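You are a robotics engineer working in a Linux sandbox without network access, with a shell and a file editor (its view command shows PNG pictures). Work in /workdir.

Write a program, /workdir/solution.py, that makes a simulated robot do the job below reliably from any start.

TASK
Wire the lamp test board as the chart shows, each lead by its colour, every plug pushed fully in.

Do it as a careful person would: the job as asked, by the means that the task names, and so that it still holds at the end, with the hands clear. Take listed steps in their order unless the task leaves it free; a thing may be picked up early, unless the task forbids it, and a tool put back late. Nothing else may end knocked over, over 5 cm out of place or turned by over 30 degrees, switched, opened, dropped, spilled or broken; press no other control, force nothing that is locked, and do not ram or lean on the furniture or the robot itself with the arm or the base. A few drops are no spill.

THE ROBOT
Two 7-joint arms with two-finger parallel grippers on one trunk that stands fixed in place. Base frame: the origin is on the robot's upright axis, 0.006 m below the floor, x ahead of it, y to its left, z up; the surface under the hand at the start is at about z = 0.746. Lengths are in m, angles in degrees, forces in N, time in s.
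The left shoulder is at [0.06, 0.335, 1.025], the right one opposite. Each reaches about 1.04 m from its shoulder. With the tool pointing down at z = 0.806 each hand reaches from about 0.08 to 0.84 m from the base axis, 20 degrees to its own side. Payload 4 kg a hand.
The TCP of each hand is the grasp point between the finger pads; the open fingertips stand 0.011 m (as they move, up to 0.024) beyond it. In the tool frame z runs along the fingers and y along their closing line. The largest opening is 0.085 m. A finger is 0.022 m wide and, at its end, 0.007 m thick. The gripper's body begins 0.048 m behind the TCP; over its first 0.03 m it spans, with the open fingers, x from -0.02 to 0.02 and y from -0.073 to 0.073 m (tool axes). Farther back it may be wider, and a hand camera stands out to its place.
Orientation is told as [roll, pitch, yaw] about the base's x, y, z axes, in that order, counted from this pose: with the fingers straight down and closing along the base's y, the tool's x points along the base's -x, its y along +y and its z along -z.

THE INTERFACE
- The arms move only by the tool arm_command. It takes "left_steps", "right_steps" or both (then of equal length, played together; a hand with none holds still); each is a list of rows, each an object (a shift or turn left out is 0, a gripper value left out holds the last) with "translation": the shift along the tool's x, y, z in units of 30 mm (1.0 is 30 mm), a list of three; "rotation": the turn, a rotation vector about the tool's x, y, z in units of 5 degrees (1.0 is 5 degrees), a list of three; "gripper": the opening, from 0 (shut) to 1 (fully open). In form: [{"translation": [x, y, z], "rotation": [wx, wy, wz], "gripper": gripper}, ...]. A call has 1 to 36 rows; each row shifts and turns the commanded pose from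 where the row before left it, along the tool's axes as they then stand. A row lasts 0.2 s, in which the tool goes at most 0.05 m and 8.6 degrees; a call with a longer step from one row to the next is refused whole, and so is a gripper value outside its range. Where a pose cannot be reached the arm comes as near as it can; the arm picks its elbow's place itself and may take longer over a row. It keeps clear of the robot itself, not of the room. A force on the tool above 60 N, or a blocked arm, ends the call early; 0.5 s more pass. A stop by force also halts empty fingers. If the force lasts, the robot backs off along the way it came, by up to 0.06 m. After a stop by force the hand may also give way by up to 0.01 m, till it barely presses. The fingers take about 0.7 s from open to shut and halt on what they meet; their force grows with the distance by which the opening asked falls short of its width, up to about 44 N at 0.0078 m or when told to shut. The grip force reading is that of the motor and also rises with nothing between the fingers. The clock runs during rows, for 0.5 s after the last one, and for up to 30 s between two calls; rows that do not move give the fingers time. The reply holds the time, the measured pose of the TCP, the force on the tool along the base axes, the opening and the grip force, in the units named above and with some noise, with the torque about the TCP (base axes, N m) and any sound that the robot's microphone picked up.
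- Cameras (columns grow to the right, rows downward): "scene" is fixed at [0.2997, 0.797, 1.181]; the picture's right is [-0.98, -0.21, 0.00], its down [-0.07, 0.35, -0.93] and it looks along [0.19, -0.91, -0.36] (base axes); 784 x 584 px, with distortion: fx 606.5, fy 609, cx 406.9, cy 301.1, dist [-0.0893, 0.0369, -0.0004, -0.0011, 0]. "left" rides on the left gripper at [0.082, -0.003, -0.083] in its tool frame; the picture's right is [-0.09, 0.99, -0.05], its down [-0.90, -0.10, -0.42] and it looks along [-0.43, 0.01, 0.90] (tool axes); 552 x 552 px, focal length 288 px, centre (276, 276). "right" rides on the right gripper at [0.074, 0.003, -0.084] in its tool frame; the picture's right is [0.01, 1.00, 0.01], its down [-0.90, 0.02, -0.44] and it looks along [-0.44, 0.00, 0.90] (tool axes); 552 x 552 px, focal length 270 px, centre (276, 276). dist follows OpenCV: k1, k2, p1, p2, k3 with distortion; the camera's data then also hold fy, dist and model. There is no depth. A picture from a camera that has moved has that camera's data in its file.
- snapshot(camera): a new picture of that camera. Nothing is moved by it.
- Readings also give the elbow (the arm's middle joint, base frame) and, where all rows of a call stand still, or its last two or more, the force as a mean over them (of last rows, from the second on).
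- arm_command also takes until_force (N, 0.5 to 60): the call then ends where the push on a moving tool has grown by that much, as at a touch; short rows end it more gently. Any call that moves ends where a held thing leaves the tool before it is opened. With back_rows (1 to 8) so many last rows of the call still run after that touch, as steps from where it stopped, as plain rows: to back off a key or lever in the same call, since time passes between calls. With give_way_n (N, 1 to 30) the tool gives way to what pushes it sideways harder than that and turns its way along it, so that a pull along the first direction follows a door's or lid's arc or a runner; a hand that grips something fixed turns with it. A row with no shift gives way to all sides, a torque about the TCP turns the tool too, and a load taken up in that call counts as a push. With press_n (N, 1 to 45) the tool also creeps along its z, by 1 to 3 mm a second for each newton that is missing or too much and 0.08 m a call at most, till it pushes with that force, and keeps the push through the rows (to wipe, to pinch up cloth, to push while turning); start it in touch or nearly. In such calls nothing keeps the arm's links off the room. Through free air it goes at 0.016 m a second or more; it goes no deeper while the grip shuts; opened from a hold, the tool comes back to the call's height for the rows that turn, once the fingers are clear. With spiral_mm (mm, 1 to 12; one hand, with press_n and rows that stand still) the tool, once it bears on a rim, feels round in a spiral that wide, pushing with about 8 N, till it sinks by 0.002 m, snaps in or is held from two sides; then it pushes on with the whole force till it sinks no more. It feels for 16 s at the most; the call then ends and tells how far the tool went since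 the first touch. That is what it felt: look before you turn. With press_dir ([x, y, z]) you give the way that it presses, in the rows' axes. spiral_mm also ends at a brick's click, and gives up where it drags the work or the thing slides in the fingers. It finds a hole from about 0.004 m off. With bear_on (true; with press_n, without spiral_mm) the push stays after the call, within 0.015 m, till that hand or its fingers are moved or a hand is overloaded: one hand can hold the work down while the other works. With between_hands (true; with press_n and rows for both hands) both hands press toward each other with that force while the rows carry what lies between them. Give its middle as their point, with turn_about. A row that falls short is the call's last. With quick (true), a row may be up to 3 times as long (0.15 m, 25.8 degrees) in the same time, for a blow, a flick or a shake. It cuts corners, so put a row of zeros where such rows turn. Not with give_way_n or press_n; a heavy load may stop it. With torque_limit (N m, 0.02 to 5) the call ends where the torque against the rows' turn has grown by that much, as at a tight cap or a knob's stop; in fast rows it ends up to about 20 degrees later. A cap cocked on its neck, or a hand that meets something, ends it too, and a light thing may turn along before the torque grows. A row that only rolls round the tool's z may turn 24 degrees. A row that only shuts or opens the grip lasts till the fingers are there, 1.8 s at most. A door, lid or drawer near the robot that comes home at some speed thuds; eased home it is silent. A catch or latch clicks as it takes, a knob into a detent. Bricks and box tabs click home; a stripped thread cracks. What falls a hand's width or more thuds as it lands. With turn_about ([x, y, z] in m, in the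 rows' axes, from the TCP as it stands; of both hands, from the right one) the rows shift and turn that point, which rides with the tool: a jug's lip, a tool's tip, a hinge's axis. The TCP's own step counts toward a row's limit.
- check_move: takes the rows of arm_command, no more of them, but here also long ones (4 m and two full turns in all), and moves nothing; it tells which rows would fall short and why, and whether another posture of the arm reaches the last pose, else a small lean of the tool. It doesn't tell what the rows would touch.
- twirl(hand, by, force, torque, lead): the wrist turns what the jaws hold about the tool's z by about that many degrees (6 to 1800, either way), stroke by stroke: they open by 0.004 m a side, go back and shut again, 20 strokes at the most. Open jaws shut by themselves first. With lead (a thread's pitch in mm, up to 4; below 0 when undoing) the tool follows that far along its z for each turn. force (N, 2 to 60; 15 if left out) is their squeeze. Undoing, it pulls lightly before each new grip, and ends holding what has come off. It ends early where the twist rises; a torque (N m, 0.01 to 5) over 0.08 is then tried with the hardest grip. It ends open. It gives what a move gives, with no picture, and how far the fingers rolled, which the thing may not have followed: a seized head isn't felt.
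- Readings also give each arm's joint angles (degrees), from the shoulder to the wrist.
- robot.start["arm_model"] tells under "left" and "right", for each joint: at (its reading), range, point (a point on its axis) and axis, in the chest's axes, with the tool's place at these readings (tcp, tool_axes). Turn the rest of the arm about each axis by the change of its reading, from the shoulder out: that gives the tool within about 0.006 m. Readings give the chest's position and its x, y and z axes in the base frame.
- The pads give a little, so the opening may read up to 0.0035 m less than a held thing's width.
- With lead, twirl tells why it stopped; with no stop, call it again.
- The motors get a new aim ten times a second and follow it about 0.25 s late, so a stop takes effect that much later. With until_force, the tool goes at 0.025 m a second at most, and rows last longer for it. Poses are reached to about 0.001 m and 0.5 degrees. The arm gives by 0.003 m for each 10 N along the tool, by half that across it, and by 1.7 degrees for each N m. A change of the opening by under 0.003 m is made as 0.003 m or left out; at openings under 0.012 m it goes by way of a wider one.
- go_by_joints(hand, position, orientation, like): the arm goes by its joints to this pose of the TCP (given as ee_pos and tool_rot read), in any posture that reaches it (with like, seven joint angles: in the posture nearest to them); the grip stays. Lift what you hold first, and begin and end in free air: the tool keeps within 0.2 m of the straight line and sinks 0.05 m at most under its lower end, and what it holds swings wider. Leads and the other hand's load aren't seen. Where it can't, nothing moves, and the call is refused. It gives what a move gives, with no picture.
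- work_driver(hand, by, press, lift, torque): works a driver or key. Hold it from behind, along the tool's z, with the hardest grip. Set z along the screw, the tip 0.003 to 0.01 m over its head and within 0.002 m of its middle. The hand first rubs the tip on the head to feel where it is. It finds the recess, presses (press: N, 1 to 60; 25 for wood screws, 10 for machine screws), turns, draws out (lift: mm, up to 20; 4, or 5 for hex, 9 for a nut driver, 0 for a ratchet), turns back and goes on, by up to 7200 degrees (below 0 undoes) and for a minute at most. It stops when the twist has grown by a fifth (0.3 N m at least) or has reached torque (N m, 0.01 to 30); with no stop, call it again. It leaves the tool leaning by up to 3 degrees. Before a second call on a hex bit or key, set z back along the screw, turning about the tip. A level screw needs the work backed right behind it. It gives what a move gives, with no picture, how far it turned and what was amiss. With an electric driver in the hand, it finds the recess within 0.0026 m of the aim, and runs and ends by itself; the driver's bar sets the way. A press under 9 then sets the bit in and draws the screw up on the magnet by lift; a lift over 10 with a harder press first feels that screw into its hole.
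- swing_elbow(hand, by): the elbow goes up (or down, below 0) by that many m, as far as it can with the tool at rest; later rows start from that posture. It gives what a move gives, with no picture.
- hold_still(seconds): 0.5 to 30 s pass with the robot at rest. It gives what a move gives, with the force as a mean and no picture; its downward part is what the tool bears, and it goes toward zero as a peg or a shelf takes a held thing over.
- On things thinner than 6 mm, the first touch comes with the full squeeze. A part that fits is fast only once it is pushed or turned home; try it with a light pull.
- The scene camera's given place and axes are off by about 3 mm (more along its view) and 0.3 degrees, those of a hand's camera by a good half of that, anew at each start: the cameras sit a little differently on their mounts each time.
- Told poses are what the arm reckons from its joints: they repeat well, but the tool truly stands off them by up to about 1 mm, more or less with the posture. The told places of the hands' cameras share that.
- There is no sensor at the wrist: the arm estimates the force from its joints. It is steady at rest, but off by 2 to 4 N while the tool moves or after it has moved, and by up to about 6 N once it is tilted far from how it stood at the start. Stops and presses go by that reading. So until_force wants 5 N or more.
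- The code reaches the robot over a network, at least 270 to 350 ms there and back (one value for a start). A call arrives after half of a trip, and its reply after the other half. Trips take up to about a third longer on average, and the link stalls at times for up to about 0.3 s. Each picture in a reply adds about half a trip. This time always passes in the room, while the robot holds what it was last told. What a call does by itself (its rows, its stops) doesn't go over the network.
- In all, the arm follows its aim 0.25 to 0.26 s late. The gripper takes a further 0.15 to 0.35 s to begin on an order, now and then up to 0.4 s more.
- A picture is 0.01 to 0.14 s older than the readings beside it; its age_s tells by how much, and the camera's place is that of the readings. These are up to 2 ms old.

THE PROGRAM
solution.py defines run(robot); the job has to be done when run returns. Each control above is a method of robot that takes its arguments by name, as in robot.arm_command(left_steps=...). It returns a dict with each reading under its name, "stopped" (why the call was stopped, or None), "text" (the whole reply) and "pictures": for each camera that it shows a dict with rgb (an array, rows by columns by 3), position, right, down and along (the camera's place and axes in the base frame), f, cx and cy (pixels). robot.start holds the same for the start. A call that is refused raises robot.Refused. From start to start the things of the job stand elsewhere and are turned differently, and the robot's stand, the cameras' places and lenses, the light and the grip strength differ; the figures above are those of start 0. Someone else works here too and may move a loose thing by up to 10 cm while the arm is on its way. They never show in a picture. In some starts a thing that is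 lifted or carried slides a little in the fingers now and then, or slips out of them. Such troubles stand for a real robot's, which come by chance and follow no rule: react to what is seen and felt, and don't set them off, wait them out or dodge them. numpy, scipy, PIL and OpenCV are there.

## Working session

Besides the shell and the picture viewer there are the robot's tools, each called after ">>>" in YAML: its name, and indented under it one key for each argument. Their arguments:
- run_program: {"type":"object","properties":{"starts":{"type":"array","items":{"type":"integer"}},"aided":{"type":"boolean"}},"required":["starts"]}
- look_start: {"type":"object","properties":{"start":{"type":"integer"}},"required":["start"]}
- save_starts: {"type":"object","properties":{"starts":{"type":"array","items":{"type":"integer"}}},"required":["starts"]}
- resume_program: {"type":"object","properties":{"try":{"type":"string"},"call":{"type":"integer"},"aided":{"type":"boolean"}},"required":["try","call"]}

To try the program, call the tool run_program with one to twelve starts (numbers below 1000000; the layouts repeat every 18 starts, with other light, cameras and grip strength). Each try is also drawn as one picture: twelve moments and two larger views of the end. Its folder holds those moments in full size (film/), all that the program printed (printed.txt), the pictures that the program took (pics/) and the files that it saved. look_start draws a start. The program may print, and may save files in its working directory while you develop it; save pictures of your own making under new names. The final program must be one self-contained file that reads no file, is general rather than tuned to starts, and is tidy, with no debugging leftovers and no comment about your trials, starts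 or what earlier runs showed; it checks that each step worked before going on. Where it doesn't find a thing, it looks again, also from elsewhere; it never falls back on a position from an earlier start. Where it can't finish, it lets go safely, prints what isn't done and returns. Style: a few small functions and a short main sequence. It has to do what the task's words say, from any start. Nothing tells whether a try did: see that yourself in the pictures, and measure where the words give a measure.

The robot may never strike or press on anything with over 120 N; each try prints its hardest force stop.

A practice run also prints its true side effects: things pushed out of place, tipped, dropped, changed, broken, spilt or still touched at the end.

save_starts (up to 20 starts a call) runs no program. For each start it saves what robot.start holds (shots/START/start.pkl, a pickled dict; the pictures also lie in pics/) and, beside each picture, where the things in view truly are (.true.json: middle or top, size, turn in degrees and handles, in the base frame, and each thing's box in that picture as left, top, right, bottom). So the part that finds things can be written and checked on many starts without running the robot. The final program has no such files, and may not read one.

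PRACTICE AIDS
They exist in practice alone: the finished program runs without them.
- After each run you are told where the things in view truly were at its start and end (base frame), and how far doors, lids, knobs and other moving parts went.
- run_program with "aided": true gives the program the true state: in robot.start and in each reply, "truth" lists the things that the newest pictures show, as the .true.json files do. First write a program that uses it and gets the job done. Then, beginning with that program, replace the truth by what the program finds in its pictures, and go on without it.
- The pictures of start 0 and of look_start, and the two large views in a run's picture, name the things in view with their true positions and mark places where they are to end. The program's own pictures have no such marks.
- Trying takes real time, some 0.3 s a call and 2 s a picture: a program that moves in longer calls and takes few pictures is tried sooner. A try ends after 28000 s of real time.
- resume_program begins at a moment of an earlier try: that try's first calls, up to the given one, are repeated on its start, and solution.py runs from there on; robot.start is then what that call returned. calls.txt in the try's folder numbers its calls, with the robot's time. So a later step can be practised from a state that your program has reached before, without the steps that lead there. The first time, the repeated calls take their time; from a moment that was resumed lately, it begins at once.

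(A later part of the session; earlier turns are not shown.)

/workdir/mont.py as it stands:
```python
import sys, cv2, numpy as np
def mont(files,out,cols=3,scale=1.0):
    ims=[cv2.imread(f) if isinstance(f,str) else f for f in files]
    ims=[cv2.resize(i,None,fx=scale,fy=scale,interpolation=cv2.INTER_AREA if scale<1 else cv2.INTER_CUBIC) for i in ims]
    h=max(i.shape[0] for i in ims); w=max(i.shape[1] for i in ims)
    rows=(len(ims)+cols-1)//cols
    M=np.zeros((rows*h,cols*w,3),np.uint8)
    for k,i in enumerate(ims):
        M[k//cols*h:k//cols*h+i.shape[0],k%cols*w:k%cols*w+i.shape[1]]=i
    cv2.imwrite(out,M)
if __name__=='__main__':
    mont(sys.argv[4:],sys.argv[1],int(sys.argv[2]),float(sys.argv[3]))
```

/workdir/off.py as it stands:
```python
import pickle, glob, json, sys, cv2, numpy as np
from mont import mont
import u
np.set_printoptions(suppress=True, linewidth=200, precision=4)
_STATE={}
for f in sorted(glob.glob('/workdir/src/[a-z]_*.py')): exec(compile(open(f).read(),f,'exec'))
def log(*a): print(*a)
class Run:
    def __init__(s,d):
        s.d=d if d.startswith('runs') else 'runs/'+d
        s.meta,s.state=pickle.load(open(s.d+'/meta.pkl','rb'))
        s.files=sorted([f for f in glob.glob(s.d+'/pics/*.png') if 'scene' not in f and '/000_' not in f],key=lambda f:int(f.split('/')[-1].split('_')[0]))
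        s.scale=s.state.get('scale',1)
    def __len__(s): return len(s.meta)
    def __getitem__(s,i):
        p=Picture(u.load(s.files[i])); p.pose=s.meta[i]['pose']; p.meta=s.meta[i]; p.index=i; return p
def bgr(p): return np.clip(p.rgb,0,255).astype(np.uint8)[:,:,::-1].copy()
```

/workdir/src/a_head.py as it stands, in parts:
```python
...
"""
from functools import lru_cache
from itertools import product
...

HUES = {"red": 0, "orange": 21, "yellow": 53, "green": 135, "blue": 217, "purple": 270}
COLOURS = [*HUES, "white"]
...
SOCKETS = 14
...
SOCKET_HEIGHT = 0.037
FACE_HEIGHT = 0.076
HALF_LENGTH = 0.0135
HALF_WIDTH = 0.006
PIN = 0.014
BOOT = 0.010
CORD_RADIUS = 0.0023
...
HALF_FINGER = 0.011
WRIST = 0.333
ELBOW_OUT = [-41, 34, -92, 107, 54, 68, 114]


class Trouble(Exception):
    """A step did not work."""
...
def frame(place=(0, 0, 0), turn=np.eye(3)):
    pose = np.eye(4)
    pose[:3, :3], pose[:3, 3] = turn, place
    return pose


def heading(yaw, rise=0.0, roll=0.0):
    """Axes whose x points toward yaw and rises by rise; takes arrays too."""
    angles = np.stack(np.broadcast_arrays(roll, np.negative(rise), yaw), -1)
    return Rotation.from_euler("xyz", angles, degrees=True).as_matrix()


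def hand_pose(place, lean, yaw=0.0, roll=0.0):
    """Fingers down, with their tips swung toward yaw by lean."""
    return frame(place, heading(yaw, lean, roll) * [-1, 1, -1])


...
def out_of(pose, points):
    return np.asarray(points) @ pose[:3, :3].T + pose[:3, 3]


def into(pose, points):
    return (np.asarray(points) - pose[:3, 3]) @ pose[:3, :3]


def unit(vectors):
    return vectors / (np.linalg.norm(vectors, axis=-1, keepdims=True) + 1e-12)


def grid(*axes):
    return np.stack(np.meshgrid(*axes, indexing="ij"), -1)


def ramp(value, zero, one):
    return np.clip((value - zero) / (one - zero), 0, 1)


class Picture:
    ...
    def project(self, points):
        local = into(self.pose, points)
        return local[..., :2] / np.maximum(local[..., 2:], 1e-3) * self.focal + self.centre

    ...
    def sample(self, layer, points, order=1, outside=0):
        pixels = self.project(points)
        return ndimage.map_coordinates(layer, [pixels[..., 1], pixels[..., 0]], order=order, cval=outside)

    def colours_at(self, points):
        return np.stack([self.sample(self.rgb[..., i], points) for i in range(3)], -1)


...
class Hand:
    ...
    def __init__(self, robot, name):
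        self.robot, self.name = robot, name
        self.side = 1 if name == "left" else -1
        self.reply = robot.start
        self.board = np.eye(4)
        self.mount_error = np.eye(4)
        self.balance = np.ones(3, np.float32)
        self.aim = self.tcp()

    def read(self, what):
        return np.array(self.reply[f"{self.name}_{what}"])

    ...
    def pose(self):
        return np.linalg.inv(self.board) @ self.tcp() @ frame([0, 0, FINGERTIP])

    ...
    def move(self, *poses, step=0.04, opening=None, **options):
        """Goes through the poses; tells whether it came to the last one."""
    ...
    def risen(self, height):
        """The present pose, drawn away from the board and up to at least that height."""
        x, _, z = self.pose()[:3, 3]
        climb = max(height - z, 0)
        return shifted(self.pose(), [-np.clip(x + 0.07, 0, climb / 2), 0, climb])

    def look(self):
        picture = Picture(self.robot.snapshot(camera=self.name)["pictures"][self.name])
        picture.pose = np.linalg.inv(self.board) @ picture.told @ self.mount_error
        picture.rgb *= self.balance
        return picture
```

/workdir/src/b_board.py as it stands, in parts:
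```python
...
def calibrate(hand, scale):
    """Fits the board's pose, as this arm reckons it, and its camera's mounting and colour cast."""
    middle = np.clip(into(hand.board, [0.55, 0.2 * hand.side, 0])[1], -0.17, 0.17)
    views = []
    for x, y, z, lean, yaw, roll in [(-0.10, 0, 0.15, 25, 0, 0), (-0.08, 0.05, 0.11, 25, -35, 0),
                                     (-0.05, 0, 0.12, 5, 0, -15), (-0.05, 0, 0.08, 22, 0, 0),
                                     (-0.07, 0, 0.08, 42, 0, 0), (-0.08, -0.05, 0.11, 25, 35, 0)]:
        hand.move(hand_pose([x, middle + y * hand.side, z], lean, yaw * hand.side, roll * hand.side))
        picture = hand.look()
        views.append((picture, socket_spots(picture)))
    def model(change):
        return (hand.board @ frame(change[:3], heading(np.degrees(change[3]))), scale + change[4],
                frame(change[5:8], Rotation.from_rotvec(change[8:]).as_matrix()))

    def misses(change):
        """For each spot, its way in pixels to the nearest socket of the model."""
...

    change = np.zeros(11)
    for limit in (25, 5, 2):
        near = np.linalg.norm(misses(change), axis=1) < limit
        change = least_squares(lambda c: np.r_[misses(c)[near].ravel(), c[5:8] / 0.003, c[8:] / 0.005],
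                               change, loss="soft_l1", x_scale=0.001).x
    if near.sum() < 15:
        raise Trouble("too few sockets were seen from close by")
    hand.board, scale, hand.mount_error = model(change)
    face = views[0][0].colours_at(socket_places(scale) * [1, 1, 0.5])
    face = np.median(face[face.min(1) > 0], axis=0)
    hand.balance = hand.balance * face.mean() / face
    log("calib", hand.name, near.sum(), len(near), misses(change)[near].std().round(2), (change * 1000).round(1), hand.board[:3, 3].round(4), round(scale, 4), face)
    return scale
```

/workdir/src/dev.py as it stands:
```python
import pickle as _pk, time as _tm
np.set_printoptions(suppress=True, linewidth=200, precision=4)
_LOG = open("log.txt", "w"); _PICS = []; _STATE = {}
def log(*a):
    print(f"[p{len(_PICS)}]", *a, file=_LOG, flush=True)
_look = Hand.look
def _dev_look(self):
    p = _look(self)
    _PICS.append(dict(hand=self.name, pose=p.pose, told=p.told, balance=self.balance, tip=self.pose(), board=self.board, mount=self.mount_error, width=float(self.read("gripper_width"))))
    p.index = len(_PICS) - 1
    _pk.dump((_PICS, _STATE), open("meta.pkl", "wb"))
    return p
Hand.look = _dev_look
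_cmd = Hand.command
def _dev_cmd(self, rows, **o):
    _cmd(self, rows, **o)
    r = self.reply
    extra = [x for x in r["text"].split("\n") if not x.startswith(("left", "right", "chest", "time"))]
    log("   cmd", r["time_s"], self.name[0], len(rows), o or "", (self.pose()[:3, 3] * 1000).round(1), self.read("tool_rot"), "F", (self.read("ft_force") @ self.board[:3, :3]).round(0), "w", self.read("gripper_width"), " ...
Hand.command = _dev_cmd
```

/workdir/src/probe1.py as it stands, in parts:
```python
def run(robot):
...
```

```bash
cd /workdir; python3 - <<'E'
import re
s=open('src/a_head.py').read()
s=s.replace("        self.balance = np.ones(3, np.float32)\n","").replace("        picture.rgb *= self.balance\n","")
s=s.replace("from functools import lru_cache","from functools import cached_property, lru_cache")
s=s.replace('''    def colours_at(self, points):
        return np.stack([self.sample(self.rgb[..., i], points) for i in range(3)], -1)
''','''    @cached_property
    def levelled(self):
        """The picture in units of its prevailing grey, which takes out exposure and colour cast."""
        pixels = self.rgb[:OPEN_ROWS:4, ::4].reshape(-1, 3)
        tint = np.ptp(pixels, axis=1) / (pixels.max(1) + 1)
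        grey = np.median(pixels[tint <= max(0.2, np.percentile(tint, 25))], axis=0)
        return cv2.GaussianBlur(self.rgb, (0, 0), 0.6) / (grey + 1)

    @cached_property
    def tints(self):
        """For each lead colour, how strongly each pixel shows it."""
        hue, saturation, value = cv2.split(cv2.cvtColor(self.levelled, cv2.COLOR_RGB2HSV))
        strength = saturation * value * ramp(saturation, 0.15, 0.25)
        tints = {name: strength * ((hue - low) % 360 < (high - low) % 360) for name, (low, high) in HUES.items()}
        return {**tints, "white": self.levelled.min(2) * ramp(saturation, 0.3, 0.18)}

    @cached_property
    def layers(self):
        """The tints of narrow things alone, from 0 to 1."""
        wide = np.ones((65, 65), np.uint8)
        return {name: ramp(cv2.morphologyEx(tint, cv2.MORPH_TOPHAT, wide), 0.15, 1.4)
                for name, tint in self.tints.items()}

    @cached_property
    def labels(self):
        """For each pixel the index of its lead colour, or -1."""
        layers = np.stack([self.layers[name] for name in COLOURS])
        return np.where(layers.max(0) > 0.33, layers.argmax(0), -1)
''')
s=s.replace('''HUES = {"red": 0, "orange": 21, "yellow": 53, "green": 135, "blue": 217, "purple": 270}''','''HUES = {"red": (335, 14), "orange": (14, 42), "yellow": (42, 85), "green": (100, 170),
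        "blue": (195, 240), "purple": (248, 305)}''')
s=s.replace("WRIST = 0.333\n","WRIST = 0.333\nOPEN_ROWS = 320\n")
open('src/a_head.py','w').write(s)
s=open('src/b_board.py').read()
s=s.replace('''    hand.board, scale, hand.mount_error = model(change)
''','''    log("calib", hand.name, near.sum(), len(near), misses(change)[near].std().round(2), (change * 1000).round(1), model(change)[0][:3, 3], round(model(change)[1], 4))
    hand.board, scale, hand.mount_error = model(change)
''')
s=s[:s.index("    face = views[0][0]")]+"    return scale\n\n\n"
s=s.replace(" and its camera's mounting and colour cast."," and its camera's mounting.")
open('src/b_board.py','w').write(s)
s=open('src/dev.py').read().replace("balance=self.balance, ","")
open('src/dev.py','w').write(s)
E
cat > src/c_chart.py <<'E'
# ---------------------------------------------------------------- the chart

def chart_order(picture):
    """The colours of the chart's terminals from left to right, or None if they can't be read.

    The topmost cut that crosses two wires of every strong colour lies just under the terminals.
    The wires are evenly spaced there, and the white ones fill the two gaps.
    """
    across = np.arange(0.4, -0.4, -0.001)
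    votes = {}
    for height, slope in product(np.arange(0.5, 0.15, -0.003), (-0.08, 0, 0.08)):
        cut = np.column_stack([np.full_like(across, 0.25), across, height + slope * across])
        labels = picture.sample(picture.labels, cut, order=0, outside=-1)
        wires = []
        for index, name in enumerate(HUES):
            runs = ndimage.find_objects(ndimage.label(labels == index)[0])
            wires += [((run.start + run.stop) / 2, name) for run, in runs if 3 <= run.stop - run.start < 25]
        wires.sort()
        if sorted(name for _, name in wires) != sorted(2 * list(HUES)):
            continue
        places = np.array([place for place, _ in wires])
        spacing = np.median(np.diff(places))
        steps = np.diff(places) / spacing
        slots = np.r_[0, np.cumsum(np.round(steps))].astype(int)
        if np.abs(steps - np.round(steps)).max() > 0.3 or steps.min() < 0.5 or slots[-1] >= SOCKETS:
            continue
        white = picture.sample(picture.tints["white"], cut)
        along = np.polyfit(slots, places, 2)
        orders = []
        for first in range(slots[-1] - SOCKETS + 1, 1):
            row = range(first, first + SOCKETS)
            gaps = np.polyval(along, np.setdiff1d(row, slots))
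            named = dict(zip(slots, (name for _, name in wires)))
            orders.append((np.interp(gaps, np.arange(len(white)), white).sum(),
                           tuple(named.get(slot, "white") for slot in row)))
        order = max(orders)[1]
        votes[order] = votes.get(order, 0) + 1
    return max(votes, key=votes.get) if votes and max(votes.values()) >= 3 else None


def read_chart(hand):
    for place, lean, yaw in [([-0.04, -0.02, 0.36], 66, 0), ([-0.07, -0.02, 0.39], 66, -10),
                             ([-0.07, 0.02, 0.39], 66, 10), ([-0.02, 0, 0.33], 72, 0)]:
        hand.move(hand.risen(0.2), hand_pose(place, lean, yaw))
        order = chart_order(hand.look())
        if order:
            return order
    raise Trouble("the chart could not be read")


E
cat > src/d_plugs.py <<'E'
# ---------------------------------------------------------------- seeing plugs and cords

@lru_cache
def body_edges():
    """Points along the edges of a plug's body, inside their rounding, and the faces that meet there."""
    half = np.array([HALF_LENGTH, HALF_WIDTH, HALF_WIDTH]) - ROUNDING
    edges = []
    for axis, count in enumerate((5, 3, 3)):
        along, first, second = np.roll(np.eye(3), -axis, axis=0)
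        for a, b, share in product((-1, 1), (-1, 1), np.linspace(-0.85, 0.85, count)):
            edges.append([(share * along + a * first + b * second) * half, a * first, b * second])
    return np.array(edges).transpose(1, 0, 2)


def plug_pose(plug):
    """A plug is told by the middle of its body and the yaw, rise and roll of its pin."""
    return frame(plug[:3], heading(*plug[3:]))


def plug_match(picture, layer, plugs, scale, margin):
    """How well the outline of each of these plugs fits a colour layer of the picture."""
    places, axes = plugs[:, :3], heading(*plugs[:, 3:].T)
    sight = unit(np.einsum("ni,nij->nj", picture.pose[:3, 3] - places, axes))

    def seen(local, source=layer):
        return picture.sample(source, places[:, None] + scale * local @ axes.transpose(0, 2, 1))

    core, first, second = body_edges()
    a, b = (sight @ first.T)[..., None], (sight @ second.T)[..., None]
    outward = unit(first * abs(b) + second * abs(a))
    on_rim = (a * b < 0)[..., 0]
    inner, outer = seen(core + outward * (ROUNDING - margin)), seen(core + outward * (ROUNDING + margin))
    body = ((inner - 0.8 * outer) * on_rim).sum(1) / np.maximum(on_rim.sum(1), 1)

    aside = unit(np.cross(sight, [1, 0, 0]))[:, None]

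    def rod(stations, radii, source):
        middle, radii = np.outer(stations, [1, 0, 0]), np.reshape(radii, (-1, 1))
        return sum(seen(middle + side * aside * np.maximum(radii - margin, 0), source)
                   - seen(middle + side * aside * (radii + margin), source) for side in (-1, 1)).mean(1) / 2

    boot = rod(-HALF_LENGTH - np.array([0.005, 0.009, 0.014]), [0.0033, 0.0029, CORD_RADIUS], layer)
    pin = rod(HALF_LENGTH + np.array([0.008, 0.012]), [0.0018] * 2, picture.layers["white"])
    beyond = rod(HALF_LENGTH + PIN + np.array([0.004, 0.008]), [CORD_RADIUS] * 2, layer)
    return body + 0.35 * boot + 0.15 * pin - 0.2 * np.maximum(beyond, 0)


def climb(score, start, spread, rounds=10):
    """Maximises the score of a plug by a random search that narrows."""
    random = np.random.default_rng(0)
    best, spread = np.array(start, float), np.array(spread, float)
    for _ in range(rounds):
        tried = np.vstack([best, best + spread * random.normal(size=(200, len(best)))])
        elite = tried[np.argsort(-score(tried))[:12]]
        best, spread = elite[:4].mean(0), 0.4 * spread + 0.5 * elite.std(0)
    return score(best[None])[0], best


def overlapping(plug, places):
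    return (np.abs(into(plug_pose(plug), places)) < [0.02, 0.008, 0.009]).all(-1)


def find_plugs(pictures, colour, seeds, scale):
    """The two likeliest plugs of a colour around the seeds. In a single picture they count as lying flat."""
    if not len(seeds):
        return []

    def score(plugs, margin=0.0013):
        match = np.mean([plug_match(p, p.layers[colour], plugs, scale, margin) for p in pictures], axis=0)
        lowest = plugs[:, 2] - HALF_WIDTH - HALF_LENGTH * np.abs(np.sin(np.radians(plugs[:, 4])))
        return match - 0.001 * np.abs(plugs[:, 4:]).sum(1) - ramp(lowest, -0.002, -0.02)

    seeds = seeds[np.random.default_rng(0).permutation(len(seeds))[:260]]
    tried = np.array([[*seed, yaw, 0, 0] for seed in seeds for yaw in range(-180, 180, 15)])
    tried = tried[np.argsort(-score(tried, 0.0025))]
    spread = np.array([0.002, 0.002, 0.003, 8, 12, 10]) * (1 if len(pictures) > 1 else [1, 1, 0, 1, 0, 0])
    fits = []
    while len(tried) and len(fits) < 6:
        fits.append(climb(score, tried[0], spread))
        turned = np.abs((tried[:, 3] - tried[0, 3] + 180) % 360 - 180) > 40
        tried = tried[turned | ~(overlapping(tried[0], tried[:, :3]) | overlapping(fits[-1][1], tried[:, :3]))]
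    plugs = []
    for quality, plug in sorted(fits, key=lambda fit: -fit[0]):
        strength = max(p.sample(p.layers[colour], plug[None, :3])[0] for p in pictures)
        if quality > 0.42 * max(strength, 0.6) and not any(overlapping(other, plug[:3]) for other in plugs):
            plugs.append(plug)
            log("  plug", colour, round(quality, 2), round(strength, 2), (plug * [1e3, 1e3, 1e3, 1, 1, 1]).round(1))
    return plugs[:2]


def carve(pictures, points):
    """The lead colour's index at each point, or -1. Near the mat, one picture may show it hidden."""
    labels = np.sort([p.sample(p.labels, points, order=0, outside=-1) for p in pictures], axis=0)
    middle = labels[len(labels) // 2]
    agreeing = (labels == middle).sum(0) + (points[..., 2] < 0.006)
    on_board = (points[..., 0] > -0.004) & (np.abs(points[..., 1]) < HALF_BOARD)
    return np.where((labels[0] >= 0) & (agreeing >= len(pictures)) & ~on_board, middle, -1)


def thick_places(points, labels, colour):
    """Those points of a grid where the colour is wider than a cord."""
    return points[ndimage.binary_erosion(labels == COLOURS.index(colour), np.ones((4, 4, 1)))] - [0.001, 0.001, 0]


E
sed -i 's/^BOOT = 0.010/BOOT = 0.010\nROUNDING = 0.0015/; s/^FACE_HEIGHT = 0.076/FACE_HEIGHT = 0.076\nHALF_BOARD = 0.305/' src/a_head.py
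cat >> off.py <<'E'
def draw_plug(im,p,plug,scale,z=1,col=(255,0,255),off=(0,0)):
    P=plug_pose(plug);h=np.array([HALF_LENGTH,HALF_WIDTH,HALF_WIDTH])*scale
    def px(x): return tuple(np.round(((p.project(out_of(P,x))+0.5-off)*z-0.5)*16).astype(int).tolist())
    C=list(product((-1,1),repeat=3))
    for a in C:
        for b in C:
            if a<b and sum(i!=j for i,j in zip(a,b))==1: cv2.line(im,px(h*a),px(h*b),col,1,cv2.LINE_AA,4)
    cv2.line(im,px([h[0],0,0]),px([h[0]+PIN*scale,0,0]),(0,255,255),1,cv2.LINE_AA,4)
PAL=np.array([[0,0,255],[0,140,255],[0,255,255],[0,200,0],[255,100,0],[255,0,160],[255,255,255],[40,40,40]],np.uint8)
E
python3 - <<'E'
from off import *
import off,time
ims=[]
Q=[]
off.log=lambda *a: Q.append((a[1][0],float(a[2]),round(float(a[3]),1)))
for s in (19,22,23,27,32,35):
    r=Run(f'008_start{s}')
    hi=[i for i in range(2,len(r)) if r.meta[i]['tip'][2,3]>0.2]
    for i in hi:
        p=r[i]
        if p.meta['tip'][2,3]>0.3: t=time.time();print(s,chart_order(p),time.time()-t);continue
        if s in(22,35): continue
        pts=grid(np.arange(-0.3,0.1,0.002),np.arange(-0.52,0.52,0.002),[0.006])
        lab=carve([p],pts);im=bgr(p);t=time.time();Q.clear()
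        for c in COLOURS:
            for g in find_plugs([p],c,thick_places(pts,lab,c),r.scale): draw_plug(im,p,g,r.scale,col=(0,0,0))
        print(s,i,round(time.time()-t,1),Q)
        ims.append(im[:380][::-1,::-1])
mont(ims,'v/a.png',4,0.88)
E
```

```text
19 8 1.0 [('r', 1.26, 1.0), ('r', 1.19, 1.0), ('o', 0.57, 0.8), ('o', 0.56, 0.7), ('o', 0.46, 0.8), ('y', 1.15, 1.0), ('y', 1.14, 1.0), ('g', 1.0, 0.7), ('g', 0.97, 1.0), ('w', 1.14, 1.0), ('w', 1.14, 1.0), ('w', 0.67, 1.0), ('w', 0.6, 1.0)]
19 9 1.0 [('r', 1.13, 1.0), ('r', 1.11, 1.0), ('o', 0.43, 0.7), ('o', 0.39, 0.7), ('o', 0.37, 0.6), ('y', 0.46, 1.0), ('g', 0.77, 0.8), ('w', 0.7, 1.0), ('w', 0.52, 0.6), ('w', 0.47, 0.6), ('w', 0.44, 0.5)]
19 16 1.4 [('r', 1.21, 1.0), ('o', 1.0, 1.0), ('o', 0.98, 1.0), ('y', 0.99, 1.0), ('y', 0.92, 1.0), ('g', 1.16, 1.0), ('g', 1.01, 1.0), ('b', 0.98, 1.0), ('p', 0.78, 1.0), ('p', 0.75, 0.9), ('w', 1.19, 1.0), ('w', 1.09, 1.0), ('w', 0.5, 1.0), ('w', 0.5, 1.0)]
19 17 1.3 [('r', 0.73, 1.0), ('r', 0.59, 1.0), ('r', 0.56, 1.0), ('o', 0.97, 1.0), ('o', 0.96, 1.0), ('y', 1.11, 1.0), ('y', 1.01, 1.0), ('b', 1.05, 1.0), ('b', 0.97, 1.0), ('p', 0.97, 1.0), ('p', 0.88, 1.0), ('w', 0.91, 1.0), ('w', 0.73, 1.0), ('w', 0.46, 0.9)]
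19 None 0.11615920066833496
22 None 0.11829161643981934
23 8 1.3 [('r', 1.04, 1.0), ('r', 1.02, 1.0), ('r', 0.6, 0.8), ('o', 0.42, 0.6), ('o', 0.39, 0.6), ('o', 0.37, 0.6), ('o', 0.32, 0.6), ('y', 0.78, 1.0), ('y', 0.74, 1.0), ('y', 0.55, 1.0), ('g', 0.84, 0.9), ('g', 0.78, 1.0), ('w', 1.24, 1.0), ('w', 0.79, 1.0), ('w', 0.66, 1.0), ('w', 0.65, 1.0)]
23 9 1.1 [('r', 0.96, 1.0), ('r', 0.96, 1.0), ('o', 0.37, 0.6), ('o', 0.35, 0.6), ('o', 0.35, 0.6), ('o', 0.34, 0.6), ('o', 0.33, 0.6), ('y', 0.44, 1.0), ('g', 0.74, 0.8), ('g', 0.7, 0.8), ('w', 0.69, 1.0), ('w', 0.66, 1.0), ('w', 0.65, 1.0), ('w', 0.57, 0.7)]
23 16 1.5 [('r', 1.08, 1.0), ('r', 1.06, 1.0), ('o', 1.14, 1.0), ('o', 1.0, 1.0), ('y', 0.8, 1.0), ('y', 0.78, 1.0), ('y', 0.54, 1.0), ('g', 0.79, 0.8), ('g', 0.79, 1.0), ('b', 0.41, 0.0), ('p', 0.79, 0.6), ('p', 0.77, 0.8), ('w', 1.21, 1.0), ('w', 0.69, 0.9), ('w', 0.63, 1.0), ('w', 0.42, 0.6)]
23 17 1.0 [('o', 1.01, 1.0), ('o', 1.0, 0.9), ('o', 0.52, 0.6), ('y', 0.84, 1.0), ('y', 0.83, 1.0), ('y', 0.48, 1.0), ('b', 0.87, 0.8), ('b', 0.84, 0.8), ('p', 0.83, 0.7), ('p', 0.82, 0.8), ('w', 0.58, 1.0), ('w', 0.58, 0.8), ('w', 0.55, 1.0), ('w', 0.48, 1.0), ('w', 0.44, 0.8)]
23 ('green', 'green', 'red', 'yellow', 'white', 'red', 'yellow', 'white', 'blue', 'purple', 'blue', 'purple', 'orange', 'orange') 0.11934542655944824
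27 8 1.2 [('r', 1.02, 1.0), ('r', 0.47, 0.7), ('o', 1.2, 1.0), ('o', 1.19, 1.0), ('y', 1.0, 1.0), ('y', 0.98, 1.0), ('g', 0.74, 0.9), ('g', 0.73, 0.9), ('p', 0.8, 0.6), ('p', 0.8, 0.6), ('w', 0.66, 0.6), ('w', 0.61, 0.7), ('w', 0.51, 1.0), ('w', 0.41, 0.7)]
27 9 1.1 [('r', 1.08, 1.0), ('r', 1.05, 1.0), ('o', 0.38, 0.7), ('o', 0.34, 0.6), ('o', 0.33, 0.6), ('y', 0.8, 1.0), ('g', 0.71, 0.8), ('g', 0.69, 0.8), ('w', 1.02, 1.0), ('w', 0.94, 1.0), ('w', 0.57, 1.0), ('w', 0.57, 1.0)]
27 None 0.12267255783081055
27 17 1.1 [('o', 0.98, 1.0), ('o', 0.97, 0.9), ('y', 0.95, 0.9), ('y', 0.95, 0.8), ('b', 0.84, 0.6), ('b', 0.74, 0.8), ('p', 0.69, 0.6), ('p', 0.63, 0.5), ('w', 1.15, 1.0), ('w', 0.52, 0.8), ('w', 0.51, 0.7), ('w', 0.51, 1.0), ('w', 0.47, 1.0), ('w', 0.45, 0.9)]
27 18 0.9 [('r', 0.49, 0.6), ('r', 0.41, 0.5), ('r', 0.33, 0.5), ('o', 0.98, 0.8), ('o', 0.97, 0.7), ('b', 0.75, 0.6), ('b', 0.65, 0.7), ('w', 0.56, 1.0), ('w', 0.52, 0.9), ('w', 0.47, 0.9), ('w', 0.46, 0.6)]
32 8 1.0 [('y', 0.74, 0.6), ('y', 0.69, 0.4), ('g', 0.64, 0.6), ('g', 0.63, 0.7), ('b', 0.54, 0.4), ('p', 0.59, 0.6), ('p', 0.59, 0.7), ('w', 0.95, 1.0), ('w', 0.81, 1.0), ('w', 0.54, 1.0), ('w', 0.53, 1.0), ('w', 0.47, 0.7)]
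32 9 1.2 [('r', 0.95, 1.0), ('r', 0.93, 1.0), ('o', 0.28, 0.4), ('y', 0.46, 0.3), ('y', 0.44, 0.6), ('y', 0.38, 0.0), ('g', 0.67, 0.8), ('g', 0.66, 0.8), ('p', 0.6, 0.6), ('w', 1.02, 1.0), ('w', 0.81, 1.0), ('w', 0.57, 0.6), ('w', 0.46, 0.7)]
32 None 0.12361359596252441
32 17 1.2 [('r', 0.52, 0.7), ('r', 0.41, 0.8), ('o', 1.27, 0.7), ('o', 1.26, 0.9), ('y', 1.01, 1.0), ('y', 0.72, 0.9), ('b', 0.87, 0.8), ('b', 0.86, 0.8), ('p', 0.69, 0.8), ('p', 0.65, 0.7), ('w', 0.58, 1.0), ('w', 0.57, 1.0), ('w', 0.51, 1.0)]
32 18 0.7 [('r', 0.44, 0.6), ('r', 0.4, 0.4), ('r', 0.4, 0.5), ('r', 0.35, 0.5), ('r', 0.32, 0.5), ('b', 0.67, 0.6), ('b', 0.63, 0.6), ('w', 0.55, 0.6), ('w', 0.48, 0.7), ('w', 0.46, 0.7)]
35 None 0.11903095245361328
```

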